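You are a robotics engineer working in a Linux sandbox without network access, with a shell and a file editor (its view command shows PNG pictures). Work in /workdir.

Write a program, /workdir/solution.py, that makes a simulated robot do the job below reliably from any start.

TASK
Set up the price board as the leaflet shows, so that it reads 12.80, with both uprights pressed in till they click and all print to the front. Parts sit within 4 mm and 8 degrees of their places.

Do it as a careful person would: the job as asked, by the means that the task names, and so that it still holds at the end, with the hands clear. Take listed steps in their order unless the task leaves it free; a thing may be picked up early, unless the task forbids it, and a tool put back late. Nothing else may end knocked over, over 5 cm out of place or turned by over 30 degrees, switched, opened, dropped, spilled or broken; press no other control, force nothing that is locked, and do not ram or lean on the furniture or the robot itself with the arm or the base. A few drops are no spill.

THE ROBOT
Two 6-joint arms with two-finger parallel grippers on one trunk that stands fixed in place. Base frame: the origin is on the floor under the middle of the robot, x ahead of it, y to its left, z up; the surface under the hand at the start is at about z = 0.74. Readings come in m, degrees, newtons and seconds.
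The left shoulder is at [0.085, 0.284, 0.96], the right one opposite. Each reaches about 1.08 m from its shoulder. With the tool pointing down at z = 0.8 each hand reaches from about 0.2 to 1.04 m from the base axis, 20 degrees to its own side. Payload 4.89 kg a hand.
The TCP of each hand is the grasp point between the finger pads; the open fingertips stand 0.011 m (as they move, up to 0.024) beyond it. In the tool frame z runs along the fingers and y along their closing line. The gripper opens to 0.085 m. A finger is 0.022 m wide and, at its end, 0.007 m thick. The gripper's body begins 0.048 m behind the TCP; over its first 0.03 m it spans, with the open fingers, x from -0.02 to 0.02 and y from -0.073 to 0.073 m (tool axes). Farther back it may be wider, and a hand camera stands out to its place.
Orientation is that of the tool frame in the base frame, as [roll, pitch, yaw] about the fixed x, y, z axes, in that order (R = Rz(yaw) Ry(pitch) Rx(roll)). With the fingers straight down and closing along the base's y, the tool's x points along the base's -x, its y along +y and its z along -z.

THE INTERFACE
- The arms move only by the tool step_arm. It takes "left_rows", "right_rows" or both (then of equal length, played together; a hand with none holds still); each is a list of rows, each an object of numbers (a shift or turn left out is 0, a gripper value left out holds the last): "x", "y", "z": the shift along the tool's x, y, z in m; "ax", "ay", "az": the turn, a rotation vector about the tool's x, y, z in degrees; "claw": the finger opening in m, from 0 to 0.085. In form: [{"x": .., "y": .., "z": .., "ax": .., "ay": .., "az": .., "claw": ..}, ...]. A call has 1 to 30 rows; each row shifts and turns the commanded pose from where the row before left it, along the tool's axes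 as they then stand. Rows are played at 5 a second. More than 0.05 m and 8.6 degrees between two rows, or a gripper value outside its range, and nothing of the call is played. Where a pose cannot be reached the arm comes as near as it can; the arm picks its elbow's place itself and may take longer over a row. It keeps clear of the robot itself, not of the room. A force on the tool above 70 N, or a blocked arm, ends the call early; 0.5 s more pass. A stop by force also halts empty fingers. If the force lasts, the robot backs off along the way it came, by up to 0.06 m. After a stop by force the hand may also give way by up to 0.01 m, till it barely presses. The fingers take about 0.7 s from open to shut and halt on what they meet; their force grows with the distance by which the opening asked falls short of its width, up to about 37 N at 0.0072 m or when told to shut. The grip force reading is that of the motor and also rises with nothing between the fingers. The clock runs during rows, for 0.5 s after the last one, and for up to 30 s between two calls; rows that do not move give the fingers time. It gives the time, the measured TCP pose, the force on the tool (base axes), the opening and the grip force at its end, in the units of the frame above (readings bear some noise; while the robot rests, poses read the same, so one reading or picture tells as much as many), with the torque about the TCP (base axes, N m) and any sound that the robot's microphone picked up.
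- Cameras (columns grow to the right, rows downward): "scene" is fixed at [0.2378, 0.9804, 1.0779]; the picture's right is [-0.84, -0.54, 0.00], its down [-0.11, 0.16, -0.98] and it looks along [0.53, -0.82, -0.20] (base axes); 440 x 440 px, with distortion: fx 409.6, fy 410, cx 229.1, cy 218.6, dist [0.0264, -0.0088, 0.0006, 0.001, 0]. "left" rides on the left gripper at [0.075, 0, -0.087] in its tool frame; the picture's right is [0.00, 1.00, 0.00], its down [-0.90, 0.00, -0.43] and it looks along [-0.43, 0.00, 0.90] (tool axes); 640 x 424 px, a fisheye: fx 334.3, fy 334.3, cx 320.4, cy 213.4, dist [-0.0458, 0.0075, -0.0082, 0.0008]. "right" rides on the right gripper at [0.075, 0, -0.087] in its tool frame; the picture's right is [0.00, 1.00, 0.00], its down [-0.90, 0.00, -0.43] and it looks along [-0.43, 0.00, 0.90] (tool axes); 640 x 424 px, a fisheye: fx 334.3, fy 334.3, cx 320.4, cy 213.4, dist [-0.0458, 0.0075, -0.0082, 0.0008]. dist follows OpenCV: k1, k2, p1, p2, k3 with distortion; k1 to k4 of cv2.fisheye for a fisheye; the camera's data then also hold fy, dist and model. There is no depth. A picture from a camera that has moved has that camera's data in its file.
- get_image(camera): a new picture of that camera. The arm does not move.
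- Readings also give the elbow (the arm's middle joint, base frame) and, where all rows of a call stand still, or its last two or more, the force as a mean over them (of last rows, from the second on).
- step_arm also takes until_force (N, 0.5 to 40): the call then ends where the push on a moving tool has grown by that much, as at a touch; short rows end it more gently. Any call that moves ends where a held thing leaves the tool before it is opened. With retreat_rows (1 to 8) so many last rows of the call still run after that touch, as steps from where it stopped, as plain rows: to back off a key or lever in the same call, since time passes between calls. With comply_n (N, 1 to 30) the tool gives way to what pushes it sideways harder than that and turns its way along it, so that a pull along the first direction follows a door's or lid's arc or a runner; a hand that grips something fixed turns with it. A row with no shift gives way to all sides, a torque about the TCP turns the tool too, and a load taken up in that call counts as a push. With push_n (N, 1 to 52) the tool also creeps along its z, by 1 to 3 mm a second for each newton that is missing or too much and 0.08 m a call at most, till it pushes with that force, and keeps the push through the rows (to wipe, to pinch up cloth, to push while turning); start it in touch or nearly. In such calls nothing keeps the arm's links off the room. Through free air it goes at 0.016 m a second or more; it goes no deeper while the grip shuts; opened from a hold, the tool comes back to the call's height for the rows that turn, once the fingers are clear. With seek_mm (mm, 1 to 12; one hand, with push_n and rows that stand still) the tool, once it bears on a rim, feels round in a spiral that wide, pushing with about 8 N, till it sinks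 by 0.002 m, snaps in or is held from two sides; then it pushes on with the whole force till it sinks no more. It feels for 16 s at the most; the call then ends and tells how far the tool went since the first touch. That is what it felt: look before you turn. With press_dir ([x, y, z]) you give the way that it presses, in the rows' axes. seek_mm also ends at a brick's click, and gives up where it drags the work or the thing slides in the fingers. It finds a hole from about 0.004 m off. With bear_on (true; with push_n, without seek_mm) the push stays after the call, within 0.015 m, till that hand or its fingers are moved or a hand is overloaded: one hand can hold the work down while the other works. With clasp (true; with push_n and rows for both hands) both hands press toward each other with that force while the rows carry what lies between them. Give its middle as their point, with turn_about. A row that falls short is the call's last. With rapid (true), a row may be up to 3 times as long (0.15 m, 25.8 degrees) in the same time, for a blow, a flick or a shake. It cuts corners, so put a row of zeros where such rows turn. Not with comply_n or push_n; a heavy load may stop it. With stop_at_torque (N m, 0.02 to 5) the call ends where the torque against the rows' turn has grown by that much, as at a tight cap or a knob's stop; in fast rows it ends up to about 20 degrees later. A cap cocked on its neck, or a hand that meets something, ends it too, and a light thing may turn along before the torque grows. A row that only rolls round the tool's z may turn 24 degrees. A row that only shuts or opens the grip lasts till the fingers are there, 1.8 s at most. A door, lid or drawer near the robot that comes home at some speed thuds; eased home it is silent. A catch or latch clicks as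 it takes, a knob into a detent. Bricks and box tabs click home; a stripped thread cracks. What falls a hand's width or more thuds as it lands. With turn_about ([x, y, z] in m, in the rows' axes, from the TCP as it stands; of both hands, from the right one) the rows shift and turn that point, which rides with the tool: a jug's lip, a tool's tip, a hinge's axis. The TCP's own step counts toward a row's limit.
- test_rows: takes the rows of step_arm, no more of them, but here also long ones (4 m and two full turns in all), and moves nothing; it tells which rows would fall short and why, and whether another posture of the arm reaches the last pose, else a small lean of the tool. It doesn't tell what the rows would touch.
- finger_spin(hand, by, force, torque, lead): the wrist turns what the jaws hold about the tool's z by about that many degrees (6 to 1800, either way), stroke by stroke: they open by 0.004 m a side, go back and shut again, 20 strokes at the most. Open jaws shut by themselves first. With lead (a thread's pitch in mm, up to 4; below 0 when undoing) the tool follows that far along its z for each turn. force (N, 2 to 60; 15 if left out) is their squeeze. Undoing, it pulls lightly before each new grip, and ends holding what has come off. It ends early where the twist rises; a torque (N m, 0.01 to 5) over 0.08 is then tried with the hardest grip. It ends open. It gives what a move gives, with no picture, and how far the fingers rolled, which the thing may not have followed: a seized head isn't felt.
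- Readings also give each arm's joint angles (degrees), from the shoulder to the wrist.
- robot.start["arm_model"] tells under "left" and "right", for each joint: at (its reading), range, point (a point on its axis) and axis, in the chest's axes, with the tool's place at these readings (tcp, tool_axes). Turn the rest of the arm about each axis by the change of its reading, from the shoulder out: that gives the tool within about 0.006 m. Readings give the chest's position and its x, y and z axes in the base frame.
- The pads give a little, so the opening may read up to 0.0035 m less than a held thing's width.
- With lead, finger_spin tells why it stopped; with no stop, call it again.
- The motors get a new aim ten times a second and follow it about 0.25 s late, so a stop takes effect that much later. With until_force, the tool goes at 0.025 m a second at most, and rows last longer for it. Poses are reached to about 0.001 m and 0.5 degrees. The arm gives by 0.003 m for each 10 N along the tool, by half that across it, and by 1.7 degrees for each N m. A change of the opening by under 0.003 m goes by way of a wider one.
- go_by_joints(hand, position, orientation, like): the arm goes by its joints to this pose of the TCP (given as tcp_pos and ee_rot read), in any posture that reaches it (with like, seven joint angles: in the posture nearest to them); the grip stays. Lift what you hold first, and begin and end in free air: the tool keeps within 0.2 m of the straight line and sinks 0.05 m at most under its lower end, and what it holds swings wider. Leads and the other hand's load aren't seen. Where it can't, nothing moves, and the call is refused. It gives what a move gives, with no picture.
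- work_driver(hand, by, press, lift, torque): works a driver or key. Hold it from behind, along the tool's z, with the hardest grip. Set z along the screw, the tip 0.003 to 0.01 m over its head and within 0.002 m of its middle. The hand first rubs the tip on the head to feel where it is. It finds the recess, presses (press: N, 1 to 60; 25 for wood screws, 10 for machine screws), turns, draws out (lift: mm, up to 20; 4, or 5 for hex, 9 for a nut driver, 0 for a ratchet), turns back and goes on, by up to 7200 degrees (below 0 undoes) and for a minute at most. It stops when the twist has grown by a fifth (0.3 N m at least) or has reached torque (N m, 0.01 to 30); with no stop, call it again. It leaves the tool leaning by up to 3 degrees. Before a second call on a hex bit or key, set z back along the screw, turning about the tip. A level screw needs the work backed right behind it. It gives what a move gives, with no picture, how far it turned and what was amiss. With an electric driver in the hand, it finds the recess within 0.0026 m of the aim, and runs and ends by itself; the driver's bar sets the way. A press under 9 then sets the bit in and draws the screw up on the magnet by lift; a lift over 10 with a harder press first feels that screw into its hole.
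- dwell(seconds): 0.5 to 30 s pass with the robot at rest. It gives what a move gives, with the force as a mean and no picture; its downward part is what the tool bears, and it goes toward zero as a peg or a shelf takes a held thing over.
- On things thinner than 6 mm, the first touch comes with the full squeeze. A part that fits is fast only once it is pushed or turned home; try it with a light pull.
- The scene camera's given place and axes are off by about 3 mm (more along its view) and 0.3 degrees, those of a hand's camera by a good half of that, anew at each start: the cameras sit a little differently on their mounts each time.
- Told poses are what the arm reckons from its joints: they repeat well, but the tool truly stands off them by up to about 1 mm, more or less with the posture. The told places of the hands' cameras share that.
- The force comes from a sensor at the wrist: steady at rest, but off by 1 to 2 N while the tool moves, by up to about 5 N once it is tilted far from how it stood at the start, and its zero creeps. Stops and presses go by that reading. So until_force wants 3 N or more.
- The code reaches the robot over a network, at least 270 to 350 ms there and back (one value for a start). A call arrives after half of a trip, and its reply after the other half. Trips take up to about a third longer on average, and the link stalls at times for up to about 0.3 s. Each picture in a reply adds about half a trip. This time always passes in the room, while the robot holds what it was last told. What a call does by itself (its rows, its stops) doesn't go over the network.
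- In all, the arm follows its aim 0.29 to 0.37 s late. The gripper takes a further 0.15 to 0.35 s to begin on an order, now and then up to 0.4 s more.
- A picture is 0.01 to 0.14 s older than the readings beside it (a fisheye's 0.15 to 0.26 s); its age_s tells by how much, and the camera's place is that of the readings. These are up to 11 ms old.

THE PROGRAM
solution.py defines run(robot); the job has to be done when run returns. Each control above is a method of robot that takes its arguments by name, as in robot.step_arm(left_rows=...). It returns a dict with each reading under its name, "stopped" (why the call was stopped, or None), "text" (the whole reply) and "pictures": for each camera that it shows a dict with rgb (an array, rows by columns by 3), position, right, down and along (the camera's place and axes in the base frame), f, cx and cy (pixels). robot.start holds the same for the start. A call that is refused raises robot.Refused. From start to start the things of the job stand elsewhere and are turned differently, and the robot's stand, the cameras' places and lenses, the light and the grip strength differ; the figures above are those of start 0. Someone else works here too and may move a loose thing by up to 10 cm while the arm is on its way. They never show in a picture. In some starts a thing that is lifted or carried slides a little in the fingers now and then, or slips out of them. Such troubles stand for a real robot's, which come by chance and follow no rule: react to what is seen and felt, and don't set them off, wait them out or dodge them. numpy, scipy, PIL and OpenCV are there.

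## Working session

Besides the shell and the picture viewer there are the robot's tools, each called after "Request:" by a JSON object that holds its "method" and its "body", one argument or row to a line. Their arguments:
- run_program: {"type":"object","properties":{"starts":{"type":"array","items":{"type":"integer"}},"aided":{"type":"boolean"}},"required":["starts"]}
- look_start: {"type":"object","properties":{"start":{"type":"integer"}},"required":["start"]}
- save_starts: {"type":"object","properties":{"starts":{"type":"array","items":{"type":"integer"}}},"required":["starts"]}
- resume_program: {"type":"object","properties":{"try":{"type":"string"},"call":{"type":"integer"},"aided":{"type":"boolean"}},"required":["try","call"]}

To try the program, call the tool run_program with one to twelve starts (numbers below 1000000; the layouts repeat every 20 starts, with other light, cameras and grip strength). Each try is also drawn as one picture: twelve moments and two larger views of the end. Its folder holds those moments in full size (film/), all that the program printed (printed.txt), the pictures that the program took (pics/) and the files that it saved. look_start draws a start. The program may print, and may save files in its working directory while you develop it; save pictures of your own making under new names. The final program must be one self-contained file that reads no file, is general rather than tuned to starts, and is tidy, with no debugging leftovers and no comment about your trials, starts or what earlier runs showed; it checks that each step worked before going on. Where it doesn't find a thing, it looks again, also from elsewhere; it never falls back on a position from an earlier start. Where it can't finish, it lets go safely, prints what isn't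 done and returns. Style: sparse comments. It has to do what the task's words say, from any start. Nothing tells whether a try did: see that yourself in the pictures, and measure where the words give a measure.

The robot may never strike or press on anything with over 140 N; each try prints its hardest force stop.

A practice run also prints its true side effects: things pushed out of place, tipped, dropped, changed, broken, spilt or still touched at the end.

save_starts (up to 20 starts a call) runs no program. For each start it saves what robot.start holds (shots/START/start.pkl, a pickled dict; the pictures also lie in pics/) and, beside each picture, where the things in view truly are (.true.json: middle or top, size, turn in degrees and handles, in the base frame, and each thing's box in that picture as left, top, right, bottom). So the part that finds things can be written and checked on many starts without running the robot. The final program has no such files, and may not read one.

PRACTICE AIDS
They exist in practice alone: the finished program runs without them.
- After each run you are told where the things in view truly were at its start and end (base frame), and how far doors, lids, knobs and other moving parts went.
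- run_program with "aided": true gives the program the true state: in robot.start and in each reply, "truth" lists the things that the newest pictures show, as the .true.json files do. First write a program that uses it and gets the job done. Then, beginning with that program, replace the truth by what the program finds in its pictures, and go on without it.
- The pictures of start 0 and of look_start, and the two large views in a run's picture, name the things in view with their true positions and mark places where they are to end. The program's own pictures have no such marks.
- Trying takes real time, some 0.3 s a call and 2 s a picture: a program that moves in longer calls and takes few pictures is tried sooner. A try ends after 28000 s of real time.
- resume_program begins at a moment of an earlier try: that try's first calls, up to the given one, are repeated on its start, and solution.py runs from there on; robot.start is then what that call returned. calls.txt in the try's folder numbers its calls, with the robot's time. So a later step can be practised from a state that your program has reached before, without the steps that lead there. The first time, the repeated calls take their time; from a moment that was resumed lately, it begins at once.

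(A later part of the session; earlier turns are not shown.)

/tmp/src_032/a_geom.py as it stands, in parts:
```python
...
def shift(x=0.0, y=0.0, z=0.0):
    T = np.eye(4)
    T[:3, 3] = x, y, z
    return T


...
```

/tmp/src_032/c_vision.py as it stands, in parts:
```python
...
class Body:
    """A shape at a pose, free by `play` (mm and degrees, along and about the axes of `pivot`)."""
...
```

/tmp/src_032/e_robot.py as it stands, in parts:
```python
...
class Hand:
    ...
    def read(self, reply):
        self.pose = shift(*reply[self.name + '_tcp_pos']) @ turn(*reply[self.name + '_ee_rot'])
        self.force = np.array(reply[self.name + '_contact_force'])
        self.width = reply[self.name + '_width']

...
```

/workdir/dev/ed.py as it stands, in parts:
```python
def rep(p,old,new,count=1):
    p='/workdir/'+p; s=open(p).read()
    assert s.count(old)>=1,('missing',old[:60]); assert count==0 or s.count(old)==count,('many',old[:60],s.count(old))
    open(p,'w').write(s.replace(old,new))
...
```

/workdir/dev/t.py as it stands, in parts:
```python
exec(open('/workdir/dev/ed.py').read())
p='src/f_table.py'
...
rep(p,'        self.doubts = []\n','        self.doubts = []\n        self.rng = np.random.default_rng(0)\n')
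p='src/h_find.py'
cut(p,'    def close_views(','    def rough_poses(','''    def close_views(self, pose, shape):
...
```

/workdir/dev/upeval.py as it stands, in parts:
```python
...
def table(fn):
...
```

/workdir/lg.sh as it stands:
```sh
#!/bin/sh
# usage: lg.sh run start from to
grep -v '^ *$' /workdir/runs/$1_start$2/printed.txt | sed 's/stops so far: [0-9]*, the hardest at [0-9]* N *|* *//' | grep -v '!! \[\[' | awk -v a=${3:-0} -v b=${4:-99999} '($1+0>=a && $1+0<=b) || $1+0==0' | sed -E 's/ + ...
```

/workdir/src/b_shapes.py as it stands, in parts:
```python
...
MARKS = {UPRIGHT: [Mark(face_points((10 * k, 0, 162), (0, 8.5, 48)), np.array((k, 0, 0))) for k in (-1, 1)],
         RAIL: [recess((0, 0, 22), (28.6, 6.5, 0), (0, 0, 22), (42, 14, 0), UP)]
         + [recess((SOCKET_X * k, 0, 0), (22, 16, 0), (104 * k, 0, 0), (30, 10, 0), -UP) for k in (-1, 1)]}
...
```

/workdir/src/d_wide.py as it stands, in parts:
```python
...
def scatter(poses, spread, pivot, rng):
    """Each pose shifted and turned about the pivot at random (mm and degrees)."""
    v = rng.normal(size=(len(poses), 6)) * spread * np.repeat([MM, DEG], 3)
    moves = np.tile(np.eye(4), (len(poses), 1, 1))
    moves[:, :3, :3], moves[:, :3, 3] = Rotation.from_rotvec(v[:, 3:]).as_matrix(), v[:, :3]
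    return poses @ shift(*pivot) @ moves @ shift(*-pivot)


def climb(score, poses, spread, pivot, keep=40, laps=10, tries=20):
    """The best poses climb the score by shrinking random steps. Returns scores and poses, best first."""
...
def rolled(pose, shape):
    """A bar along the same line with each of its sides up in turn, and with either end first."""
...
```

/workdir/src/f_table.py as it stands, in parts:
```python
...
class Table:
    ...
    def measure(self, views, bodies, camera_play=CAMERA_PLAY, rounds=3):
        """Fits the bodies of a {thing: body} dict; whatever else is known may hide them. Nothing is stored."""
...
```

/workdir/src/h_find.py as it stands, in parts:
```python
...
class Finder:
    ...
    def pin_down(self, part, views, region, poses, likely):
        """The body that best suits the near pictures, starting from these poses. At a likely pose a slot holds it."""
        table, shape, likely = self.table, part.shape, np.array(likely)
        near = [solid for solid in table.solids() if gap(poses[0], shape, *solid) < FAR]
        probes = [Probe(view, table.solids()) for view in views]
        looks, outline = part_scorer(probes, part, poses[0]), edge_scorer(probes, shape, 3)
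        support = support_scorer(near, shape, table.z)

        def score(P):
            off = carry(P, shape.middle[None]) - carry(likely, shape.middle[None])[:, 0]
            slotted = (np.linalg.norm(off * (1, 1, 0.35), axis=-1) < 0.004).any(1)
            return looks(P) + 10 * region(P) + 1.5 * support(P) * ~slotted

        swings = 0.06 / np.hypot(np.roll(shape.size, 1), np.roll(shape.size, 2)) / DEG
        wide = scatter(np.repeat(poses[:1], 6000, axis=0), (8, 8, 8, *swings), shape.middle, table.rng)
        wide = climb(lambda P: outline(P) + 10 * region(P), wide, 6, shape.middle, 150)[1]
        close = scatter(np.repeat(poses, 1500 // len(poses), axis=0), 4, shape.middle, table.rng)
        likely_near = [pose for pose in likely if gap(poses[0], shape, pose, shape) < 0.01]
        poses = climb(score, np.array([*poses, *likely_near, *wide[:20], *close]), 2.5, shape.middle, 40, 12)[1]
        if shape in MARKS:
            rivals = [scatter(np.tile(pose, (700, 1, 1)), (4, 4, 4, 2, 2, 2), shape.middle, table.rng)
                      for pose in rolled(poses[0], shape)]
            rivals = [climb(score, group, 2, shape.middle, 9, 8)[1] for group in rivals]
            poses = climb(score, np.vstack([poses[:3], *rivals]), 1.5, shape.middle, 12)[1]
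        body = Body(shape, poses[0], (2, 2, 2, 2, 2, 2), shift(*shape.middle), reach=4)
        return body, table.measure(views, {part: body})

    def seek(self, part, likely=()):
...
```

```bash
cd /workdir && export OMP_NUM_THREADS=1 OPENBLAS_NUM_THREADS=1; python3 - <<'EOF'
exec(open('dev/ed.py').read())
rep('src/h_find.py','''        poses = climb(score, np.array([*poses, *likely_near, *wide[:20], *close]), 2.5, shape.middle, 40, 12)[1]
        if shape in MARKS:
            rivals = [scatter(np.tile(pose, (700, 1, 1)), (4, 4, 4, 2, 2, 2), shape.middle, table.rng)
                      for pose in rolled(poses[0], shape)]
            rivals = [climb(score, group, 2, shape.middle, 9, 8)[1] for group in rivals]
            poses = climb(score, np.vstack([poses[:3], *rivals]), 1.5, shape.middle, 12)[1]
        body = Body(shape, poses[0], (2, 2, 2, 2, 2, 2), shift(*shape.middle), reach=4)
        return body, table.measure(views, {part: body})
''','''        rivals = [climb(score, np.array([*poses, *likely_near, *wide[:20], *close]), 2.5, shape.middle, 40, 12)[1][0]]
        for pose in rolled(rivals[0], shape) if shape in MARKS else ():
            starts = scatter(np.tile(pose, (700, 1, 1)), (4, 4, 4, 2, 2, 2), shape.middle, table.rng)
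            rivals.append(climb(score, starts, 2, shape.middle, 9, 8)[1][0])
        bodies = [Body(shape, pose, (2,) * 6, shift(*shape.middle), reach=4) for pose in rivals]
        results = [(body, table.measure(views, {part: body})) for body in bodies]
        return max(results, key=lambda result: result[0].seen * result[0].match)
''')
EOF
awk 'length>120' src/*.py; (timeout 570 python3 dev/pd.py "[(34,205),(34,202),(34,204)]" upright,rail > /tmp/p0.txt 2>&1 &); (timeout 570 python3 dev/pd.py "[(34,206),(34,214),(34,203)]" upright,rail > /tmp/p1.txt 2>&1 &);  ./lg.sh 034 214 1500 2100 190 | tail -70
```

```text
1679 pin #220 to 0.69/141 region 0.00 0.00 [544.1 -223.6 759.6]
1706 pin #223 to 0.22/39 region 3.07 0.52 [837.6 334.4 1033.5]
1726 pin #226 to 0.28/16 region -0.00 0.00 [1132.8 617.1 790.7]
1740 pin #228 to 0.59/33 region 0.00 0.00 [1093.3 660.2 820.9]
1764 pin #230 to 0.24/39 region -3.09 -1.28 [705.9 115.5 979.4]
1764 found [544.1 -223.6 759.6] up [-0.01, -0.1, 1.0] 57s
1791 close True right w 24.1/24.0 c y d [0.0 0.0 -1.0] [0.0 0.0 28.0] world [0.1 -0.0 -1.0] off [-0.1 1.3 0.1]
1801 sight #234 ba 0.85/143 to 0.83/80 L0.00 at [-0.1 -0.8 61.4 -0.1 0.6 0.1]
1806 sight #236 ba 0.83/150 to 0.84/83 L0.00 at [-0.2 0.2 27.3 0.5 0.2 0.1]
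1811 bring 5 True [0.3 0.1 16.2 0.1 -0.0 -0.3]
1811 sight #238 ba 0.80/137 to 0.86/84 L0.00 at [0.3 0.5 16.1 0.0 -0.1 -0.2]
1820 sight #240 ba 0.82/151 to 0.85/83 L0.00 at [-0.1 -0.8 61.4 -0.0 0.0 -0.3]
1825 sight #242 ba 0.81/159 to 0.86/89 L0.00 at [0.1 -0.8 27.6 -0.2 -0.1 0.2]
1831 bring 5 True [0.4 0.5 16.0 0.6 -0.0 0.1]
1831 sight #244 ba 0.79/151 to 0.83/83 L0.00 at [0.3 0.6 16.1 0.8 -0.0 0.0]
1839 sight #246 ba 0.82/142 to 0.86/82 L0.00 at [0.3 -1.3 60.9 -0.6 0.0 0.1]
1844 sight #248 ba 0.78/147 to 0.86/90 L0.00 at [0.2 -0.3 28.4 0.2 -0.0 0.1]
1850 bring 5 True [-0.1 0.6 16.0 0.2 -0.0 0.1]
1850 sight #250 ba 0.79/143 to 0.86/87 L0.00 at [-0.2 0.6 16.4 0.3 -0.1 0.0]
1858 sight #252 ba 0.83/144 to 0.86/86 L0.00 at [0.3 -0.9 60.3 0.3 -0.1 0.1]
1863 sight #254 ba 0.82/149 to 0.87/86 L0.00 at [-0.4 0.1 28.1 0.5 -0.1 0.1]
1869 bring 5 True [0.4 0.6 15.9 0.0 0.1 0.1]
1869 sight #256 ba 0.77/135 to 0.86/83 L0.00 at [0.3 1.0 16.1 0.1 -0.1 0.0]
1878 sight #258 ba 0.84/156 to 0.86/85 L0.00 at [-0.0 -0.7 61.4 0.6 -0.3 -0.0]
1883 sight #260 ba 0.80/159 to 0.84/87 L0.00 at [0.0 0.6 27.4 0.4 0.0 -0.0]
1888 bring 5 True [0.3 0.4 16.2 0.0 0.0 0.5]
1888 sight #262 ba 0.74/142 to 0.87/87 L0.00 at [0.1 0.5 16.1 0.0 -0.1 0.5]
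1897 sight #264 ba 0.82/143 to 0.86/82 L0.00 at [-0.4 -0.8 60.6 -0.2 -0.0 0.5]
1902 sight #266 ba 0.80/149 to 0.87/92 L0.00 at [0.7 -0.0 28.2 0.0 -0.1 0.0]
1908 bring 5 True [-0.0 0.6 16.1 0.0 -0.1 0.0]
1908 sight #268 ba 0.77/144 to 0.85/87 L0.00 at [-0.1 1.2 16.4 0.3 -0.0 0.0]
1916 sight #270 ba 0.84/144 to 0.87/86 L0.00 at [0.1 -0.2 61.0 1.1 -0.3 0.5]
1922 sight #272 ba 0.82/150 to 0.86/86 L0.00 at [-0.3 0.5 27.3 0.2 0.1 0.0]
1927 bring 5 True [-0.5 0.7 15.8 -0.1 -0.1 0.0]
1927 sight #274 ba 0.79/137 to 0.87/84 L0.00 at [-0.2 0.8 16.1 -0.1 -0.1 0.0]
1936 sight #276 ba 0.81/152 to 0.87/84 L0.00 at [-0.2 0.3 61.3 1.2 -0.2 0.5]
1942 sight #278 ba 0.79/157 to 0.86/89 L0.00 at [0.2 0.5 27.6 0.2 -0.2 -0.1]
1947 bring 5 True [-0.1 0.4 16.2 0.2 0.2 -0.2]
1947 sight #280 ba 0.77/148 to 0.87/87 L0.00 at [-0.2 0.5 16.2 0.1 -0.1 -0.1]
1956 sight #282 ba 0.81/143 to 0.86/82 L0.00 at [0.1 -0.1 60.8 -0.1 -0.0 0.5]
1961 sight #284 ba 0.76/144 to 0.86/90 L0.00 at [0.2 0.6 28.2 0.6 -0.4 -0.0]
1966 bring 5 True [0.1 0.6 16.2 -0.0 0.1 -0.0]
1966 sight #286 ba 0.78/146 to 0.87/88 L0.00 at [0.3 0.7 16.2 0.2 -0.1 -0.1]
1975 sight #288 ba 0.82/144 to 0.85/85 L0.00 at [0.0 0.8 61.0 1.2 -0.0 0.4]
1980 sight #290 ba 0.83/152 to 0.87/87 L0.00 at [0.1 0.7 28.0 0.3 -0.2 -0.0]
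1986 bring 5 True [-0.3 0.1 15.7 -0.1 0.1 -0.0]
1986 sight #292 ba 0.78/135 to 0.87/84 L0.00 at [-0.2 0.5 16.0 0.1 -0.1 -0.1]
1995 sight #294 ba 0.80/152 to 0.86/88 L0.00 at [-0.4 0.6 61.2 1.5 -0.5 0.4]
2000 sight #296 ba 0.81/160 to 0.86/89 L0.00 at [0.2 0.9 28.0 -0.1 0.3 -0.1]
2005 bring 5 True [-0.4 0.0 16.0 0.2 -0.1 -0.1]
2005 sight #298 ba 0.78/151 to 0.85/85 L0.00 at [-0.2 0.4 16.1 0.3 -0.1 -0.1]
2014 sight #300 ba 0.79/139 to 0.86/81 L0.00 at [-0.4 0.5 61.2 0.2 -0.0 0.3]
2019 sight #302 ba 0.80/155 to 0.87/88 L0.00 at [-0.2 0.7 28.4 0.7 -0.0 0.3]
2025 bring 5 True [0.1 0.5 16.3 -0.3 -0.2 -0.1]
2025 sight #304 ba 0.76/140 to 0.87/89 L0.00 at [0.3 0.5 16.4 -0.1 -0.1 -0.2]
2034 sight #306 ba 0.82/143 to 0.87/87 L0.00 at [-0.8 1.1 60.8 1.4 -0.5 0.4]
2039 sight #308 ba 0.82/151 to 0.86/86 L0.00 at [0.3 0.9 27.6 0.4 0.1 0.4]
2045 bring 5 True [0.1 0.8 16.0 0.1 0.1 -0.1]
2045 sight #310 ba 0.78/135 to 0.87/84 L0.00 at [0.4 1.1 16.1 0.1 -0.1 -0.1]
2055 sight #312 ba 0.83/155 to 0.86/82 L0.00 at [-0.0 2.0 61.6 1.3 -0.2 0.8]
2060 sight #314 ba 0.81/160 to 0.80/82 L0.00 at [0.4 0.5 27.7 -0.5 -0.2 -0.2]
2066 bring 5 True [-0.1 0.0 16.3 -0.1 -0.0 -0.3]
2066 sight #316 ba 0.79/154 to 0.82/82 L0.00 at [-0.2 0.2 16.2 -0.1 -0.1 -0.3]
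2075 sight #318 ba 0.80/144 to 0.85/81 L0.00 at [0.6 1.1 61.1 0.1 -0.4 0.8]
2081 sight #320 ba 0.77/149 to 0.85/87 L0.00 at [0.0 1.2 28.3 0.6 0.3 -0.2]
2087 bring 5 True [-0.3 -0.2 16.3 0.1 -0.0 0.2]
2087 sight #322 ba 0.81/153 to 0.87/88 L0.00 at [-0.1 0.3 16.5 0.4 -0.1 0.3]
2096 sight #324 ba 0.82/151 to 0.85/83 L0.00 at [-0.2 1.3 60.6 1.4 -0.5 0.8]
Stopped: the top rail is not fitted: it did not go in
Not in place: top rail, star
```

```bash
cd /workdir && ./lg.sh 034 203 1300 3100 170 | grep -v recognise | cut -c1-150 | head -90
```

```text
1337 pin #166 na 0.78/176 region 0.92 0.92 [879.6 -302.9 761.8]
1337 found [879.6 -302.9 761.8] up [0.0, 0.96, 0.28] 44s
1337 NUDGE
1375 push right [0.0 -0.0 -1.0] asked [0.0 0.0 -50.0] went [-1.4 -0.9 -45.5] z 758.3 [-1.2 1.0 -0.3] False
1379 push right [0.0 -0.0 -1.0] asked [-7.0 51.5 0.0] went [-6.8 50.8 -0.2] z 758.1 [-1.2 0.3 0.0] False
1433 pin #173 na 0.79/182 region 1.07 1.08 [873. -255.9 761.9]
1433 found [873. -255.9 761.9] up [0.0, 0.96, -0.28] 39s
1433 NUDGE
1464 push right [0.0 -0.0 -1.0] asked [0.0 0.0 -50.0] went [0.6 -0.6 -48.9] z 755.1 [-1.4 1.0 0.0] False
1468 push right [0.0 -0.0 -1.0] asked [7.0 -51.5 0.0] went [7.9 -51.7 0.6] z 754.6 [-1.3 1.5 0.4] False
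1512 pin #180 na 0.78/177 region 0.90 0.90 [880. -305.8 761.8]
1512 found [880. -305.8 761.8] up [0.0, 0.96, -0.28] 26s
1512 NUDGE
1537 push right [-0.0 -0.0 -1.0] asked [0.0 0.0 -50.0] went [-0.5 -0.3 -47.2] z 756.5 [-1.4 0.8 0.8] False
1540 push right [-0.0 -0.0 -1.0] asked [-7.0 51.5 0.0] went [-6.9 50.8 2.2] z 755.9 [-1.4 0.3 0.4] False
1584 pin #187 na 0.78/179 region 1.06 1.07 [873.6 -256.9 761.6]
1584 found [873.6 -256.9 761.6] up [0.0, -0.96, 0.29] 27s
1584 NUDGE
1613 push right [0.0 -0.0 -1.0] asked [0.0 0.0 -50.0] went [1.4 -0.7 -47.0] z 756.8 [-1.2 1.0 0.5] False
1617 push right [0.0 -0.0 -1.0] asked [7.1 -51.5 0.0] went [7.8 -51.8 2.8] z 756.6 [-0.8 1.5 0.1] False
1662 pin #194 na 0.78/174 region 0.91 0.88 [880.3 -305.8 761.5]
1662 found [880.3 -305.8 761.5] up [0.0, -0.96, 0.29] 29s
1662 NUDGE
1691 push right [0.0 -0.0 -1.0] asked [0.0 0.0 -50.0] went [-0.3 -1.1 -45.2] z 757.8 [-1.7 0.8 0.5] False
1695 push right [0.0 -0.0 -1.0] asked [-7.1 51.5 0.0] went [-6.6 51.1 0.5] z 758.3 [-0.6 -0.1 2.3] False
1741 pin #201 na 0.78/179 region 1.06 1.06 [873.5 -260.6 761.8]
1741 found [873.5 -260.6 761.8] up [0.0, -0.96, 0.28] 31s
1741 NUDGE
1772 push right [0.0 -0.0 -1.0] asked [0.0 0.0 -50.0] went [0.1 -0.2 -49.5] z 754.4 [-1.1 1.3 0.2] False
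1775 push right [0.0 -0.0 -1.0] asked [6.9 -51.5 0.0] went [6.9 -50.3 0.2] z 754.1 [-1.5 2.6 0.1] True
1777 push right [0.0 -0.0 -1.0] asked [0.2 -1.2 0.0] went [-0.3 -0.1 0.4] z 754.3 [-2.0 4.3 0.0] False
1823 pin #208 na 0.77/177 region 0.88 0.88 [880.5 -309.1 761.8]
1823 found [880.5 -309.1 761.8] up [0.0, 0.96, -0.28] 30s
1823 NUDGE
1852 push right [0.0 0.0 -1.0] asked [0.0 0.0 -50.0] went [0.6 0.3 -48.4] z 755.3 [-1.0 1.3 0.5] False
1855 push right [0.0 0.0 -1.0] asked [-7.1 51.5 0.0] went [-6.6 51.3 1.4] z 755.1 [-1.5 0.6 0.2] False
1902 pin #215 na 0.78/178 region 1.06 1.04 [873.7 -259.8 761.8]
1902 found [873.7 -259.8 761.8] up [-0.0, -0.96, -0.28] 31s
1902 NUDGE
1933 push right [0.0 -0.0 -1.0] asked [0.0 0.0 -50.0] went [-0.7 -0.9 -48.7] z 755.2 [-1.0 0.8 0.1] False
1936 push right [0.0 -0.0 -1.0] asked [7.0 -51.5 0.0] went [6.7 -51.6 1.9] z 755.8 [-2.5 3.0 0.1] False
1982 pin #222 na 0.78/180 region 0.88 0.88 [880.6 -309.1 761.9]
1982 found [880.6 -309.1 761.9] up [0.0, -0.96, -0.28] 30s
1982 NUDGE
2011 push right [0.0 0.0 -1.0] asked [0.0 0.0 -50.0] went [-0.1 -0.5 -46.0] z 757.9 [-0.8 1.2 0.0] False
2014 push right [0.0 0.0 -1.0] asked [-7.0 51.5 0.0] went [-6.0 47.4 3.8] z 757.7 [-1.5 1.2 0.3] True
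2016 push right [0.0 -0.0 -1.0] asked [-0.6 4.1 0.0] went [-0.1 3.1 4.4] z 758.3 [-0.9 0.3 -0.1] False
2063 pin #229 na 0.79/178 region 1.06 1.05 [874. -263.8 762. ]
2063 found [874. -263.8 762. ] up [0.0, 0.96, -0.28] 32s
2063 NUDGE
2095 push right [0.0 0.0 -1.0] asked [0.0 0.0 -50.0] went [0.8 0.5 -48.6] z 755.4 [-1.5 0.8 0.6] False
2098 push right [0.0 0.0 -1.0] asked [4.9 -36.7 0.0] went [4.8 -36.4 0.8] z 754.8 [-1.0 1.7 0.1] False
2146 pin #236 na 0.79/177 region 0.94 0.95 [878.9 -298. 761.9]
2146 found [878.9 -298. 761.9] up [0.0, 0.96, -0.28] 32s
2146 NUDGE
2176 push right [0.0 0.0 -1.0] asked [0.0 0.0 -50.0] went [-0.0 -0.5 -47.8] z 756.0 [-1.4 1.4 0.0] False
2179 push right [0.0 -0.0 -1.0] asked [-7.0 51.5 0.0] went [-7.1 48.3 2.5] z 756.3 [-1.4 0.0 0.8] True
2181 push right [0.0 0.0 -1.0] asked [-0.4 3.1 0.0] went [-0.6 0.5 2.5] z 756.3 [-0.9 1.0 -0.3] True
2183 push right [0.0 -0.0 -1.0] asked [-0.3 2.5 0.0] went [-0.9 0.1 2.8] z 756.6 [-1.5 -0.2 0.1] True
2229 pin #243 na 0.79/179 region 1.07 1.07 [872.2 -251.2 761.8]
2229 found [872.2 -251.2 761.8] up [-0.0, -0.96, 0.28] 37s
2229 NUDGE
2268 push right [0.0 -0.0 -1.0] asked [0.0 0.0 -50.0] went [0.6 0.0 -46.9] z 756.9 [-1.9 1.1 0.4] False
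2271 push right [0.0 -0.0 -1.0] asked [6.9 -51.5 0.0] went [6.9 -51.0 3.3] z 757.1 [-1.6 2.7 0.3] False
2323 pin #250 na 0.78/175 region 0.97 0.93 [879.3 -299.4 761.9]
2323 found [879.3 -299.4 761.9] up [0.0, 0.96, -0.28] 43s
2323 NUDGE
2361 push right [-0.0 -0.0 -1.0] asked [0.0 0.0 -50.0] went [-0.9 0.3 -44.7] z 759.0 [-1.5 1.6 0.5] False
2365 push right [-0.0 -0.0 -1.0] asked [-7.1 51.5 0.0] went [-7.1 51.4 0.1] z 759.1 [-1.2 0.5 -0.1] False
2418 pin #257 na 0.78/180 region 1.10 1.07 [873.6 -255. 761.7]
2418 found [873.6 -255. 761.7] up [-0.0, -0.96, -0.29] 44s
2418 NUDGE
2457 push right [0.0 -0.0 -1.0] asked [0.0 0.0 -50.0] went [-0.1 -1.0 -49.2] z 754.7 [-1.5 1.3 0.3] False
2461 push right [0.0 -0.0 -1.0] asked [7.2 -51.5 0.0] went [7.4 -51.9 0.6] z 754.5 [-1.8 1.4 -0.1] False
2514 pin #264 na 0.79/179 region 0.89 0.92 [880.3 -305.3 761.8]
2514 found [880.3 -305.3 761.8] up [-0.0, -0.96, -0.28] 44s
2514 NUDGE
2552 push right [0.0 -0.0 -1.0] asked [0.0 0.0 -50.0] went [0.7 -1.2 -48.1] z 755.6 [-1.6 1.2 0.1] False
2556 push right [0.0 -0.0 -1.0] asked [-7.1 51.5 0.0] went [-6.2 50.0 2.1] z 755.8 [-1.1 0.8 0.4] False
2609 pin #271 na 0.78/177 region 1.04 1.06 [873.5 -257.8 761.7]
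2609 found [873.5 -257.8 761.7] up [-0.0, -0.96, -0.28] 45s
2609 NUDGE
2648 push right [0.0 -0.0 -1.0] asked [0.0 0.0 -50.0] went [0.6 -1.5 -47.7] z 756.0 [-1.4 1.2 0.1] False
2652 push right [0.0 -0.0 -1.0] asked [7.1 -51.5 0.0] went [7.6 -52.8 1.9] z 755.6 [-1.9 1.8 0.1] False
2706 pin #278 na 0.78/176 region 0.88 0.91 [880.6 -308.3 761.9]
2706 found [880.6 -308.3 761.9] up [0.0, 0.96, -0.28] 45s
2706 NUDGE
2744 push right [0.0 -0.0 -1.0] asked [0.0 0.0 -50.0] went [1.2 -2.4 -44.8] z 758.9 [-1.5 1.1 0.3] False
2747 push right [0.0 -0.0 -1.0] asked [-7.2 51.5 0.0] went [-7.3 51.7 -0.3] z 758.6 [-1.2 0.8 0.1] False
2800 pin #285 na 0.78/178 region 1.07 1.07 [874.5 -266.6 761.8]
```

```bash
cd /workdir; cat /tmp/p0.txt /tmp/p1.txt; wc -l src/*.py; ls dev; cat mk.sh
```

```text
34 205 119 upright 0.79/194 was 0.71/177 [790.1 -70.1 770.6] [ 0.03  0.97 -0.23] moved [ 0.1  0.1 -0.1] [-0.01  0.97  0.23] 24s
34 205 153 upright 0.87/262 was 0.74/202 [527.  137.6 751.8] [-1.    0.01  0.  ] moved [-5.1  4.3  4.1] [ 0.88 -0.48  0.  ] 25s
34 205 172 upright 0.81/257 was 0.66/168 [525.2 135.8 752.2] [-1.    0.01  0.  ] moved [-8.7 -0.4  4.2] [ 0.89  0.46 -0.  ] 25s
34 205 189 upright 0.83/256 was 0.60/166 [530.6 142.  751.8] [-1.    0.03  0.  ] moved [-5.4  4.4  3.2] [-0.86  0.51  0.  ] 24s
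34 205 236 upright 0.83/251 was 0.78/200 [530.4 142.4 751.9] [ 1.   -0.01  0.  ] moved [-5.1  3.9  5.2] [ 0.9  -0.44  0.  ] 23s
34 202 104 upright 0.89/254 was 0.88/251 [893.4 -56.6 767.5] [-0.01 -0.97 -0.23] moved [ 0.2 -0.4  0.6] [-0.02 -0.97 -0.23] 23s
34 202 127 upright 0.86/223 was 0.72/180 [756.5 161.1 763.2] [-0.03  1.   -0.  ] moved [-2.6 -1.5  2.1] [-0.32 -0.95  0.04] 24s
34 202 146 upright 0.87/226 was 0.70/178 [758.9 162.6 763.1] [-0.04  1.   -0.01] moved [-2.5 -1.3  1.9] [-0.32 -0.95  0.04] 23s
34 202 245 top rail 0.96/290 was 0.96/290 [ 614.7 -265.3  747.4] [0.   0.01 1.  ] moved [ 0. -0. -0.] [-0.   -0.01  1.  ] 20s
34 204 98 upright 0.90/151 was 0.89/150 [695.8 -48.3 859.6] [-0.    0.01  1.  ] moved [ 0.  -0.1  0.1] [-0.    0.01  1.  ] 23s
34 204 114 upright 0.86/251 was 0.71/157 [781.  187.5 757. ] [ 0.   -1.    0.08] moved [-3.6  1.1  4.7] [-0.33 -0.94 -0.1 ] 22s
34 204 198 top rail 0.99/214 was 0.99/214 [ 611.2 -235.3  759.4] [-0.  0.  1.] moved [-0.1  0.  -0. ] [ 0.   -0.01  1.  ] 21s
34 206 107 upright 0.78/154 was 0.78/154 [ 792.8 -114.8  859.3] [0.01 0.   1.  ] moved [ 0.  -0.   0.1] [0.01 0.   1.  ] 23s
34 206 123 upright 0.89/280 was 0.53/140 [854.  186.  763.9] [0.99 0.01 0.13] moved [-0.5  0.9  8.1] [-0.04 -0.99  0.12] 26s
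34 206 142 upright 0.86/274 was 0.50/152 [853.8 186.2 765. ] [0.99 0.02 0.13] moved [-2.6  4.  12.1] [-0.1  -0.99  0.12] 26s
34 206 158 upright 0.87/273 was 0.59/174 [854.1 185.9 764.3] [-0.99 -0.01  0.13] moved [-7.1 -2.7  9.3] [-0.96 -0.27  0.05] 23s
34 206 177 upright 0.88/278 was 0.46/141 [854.1 185.8 764.1] [-0.99 -0.01  0.13] moved [-2.8  7.7  9.3] [ 0.01 -0.99  0.12] 23s
34 206 196 upright 0.61/67 was 0.57/67 [843.  214.4 730.8] [-0.97  0.26 -0.03] moved [-0.1  0.6  0.1] [ 0.97 -0.26 -0.03] 24s
34 214 95 upright 0.86/169 was 0.86/168 [682.9  10.4 871.5] [0.19 0.18 0.97] moved [ 0.1  0.  -0. ] [-0.19 -0.18  0.97] 23s
34 214 116 upright 0.75/234 was 0.75/232 [756.2 117.2 747.7] [-0.04 -1.   -0.  ] moved [-0. -0.  0.] [-0.05 -1.   -0.  ] 23s
34 214 212 top rail 0.93/178 was 0.93/178 [ 530.9 -222.9  758.6] [-0. -0. -1.] moved [ 0. -0. -0.] [-0. -0. -1.] 20s
34 214 220 top rail 0.95/181 was 0.72/139 [ 543.8 -223.8  758.4] [-0.  0. -1.] moved [-0.3 -0.2 -1.1] [-0.01 -1.   -0.1 ] 21s
34 203 99 upright 0.76/151 was 0.76/151 [788.4 -77.8 858.3] [-0. -0.  1.] moved [ 0.3  0.  -0.9] [0. 0. 1.] 21s
34 203 115 upright 0.78/233 was 0.78/233 [781.5  -0.2 763. ] [0.02 1.   0.  ] moved [-0.1 -0.2  0.2] [-0.02 -1.    0.  ] 24s
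    85 src/a_geom.py
   283 src/b_shapes.py
   191 src/c_vision.py
   103 src/d_search.py
   282 src/d_wide.py
   190 src/e_robot.py
   295 src/f_table.py
   156 src/g_base.py
   130 src/h_find.py
   361 src/i_hold.py
   376 src/j_fit.py
    39 src/k_run.py
  2491 total
crop.py
dbg.py
drop.py
e1.py
e10.py
e11.py
e12.py
e13.py
e14.py
e2.py
e3.py
e4.py
e5.py
e6.py
e7.py
e8.py
e9.py
ed.py
fake.py
far.py
fi.py
fk.py
geo.py
lib0.py
light.py
lk.py
lk2.py
m1.py
m2.py
mc.py
mont.py
pd.py
ps.py
res.py
rg.py
rl.py
sk.py
t.py
t1.py
t2.py
top.py
up.py
updata.py
upeval.py
vis.py
#!/bin/sh
cd /workdir; cat src/*.py dev/dbg.py dev/$1.py > solution.py
```

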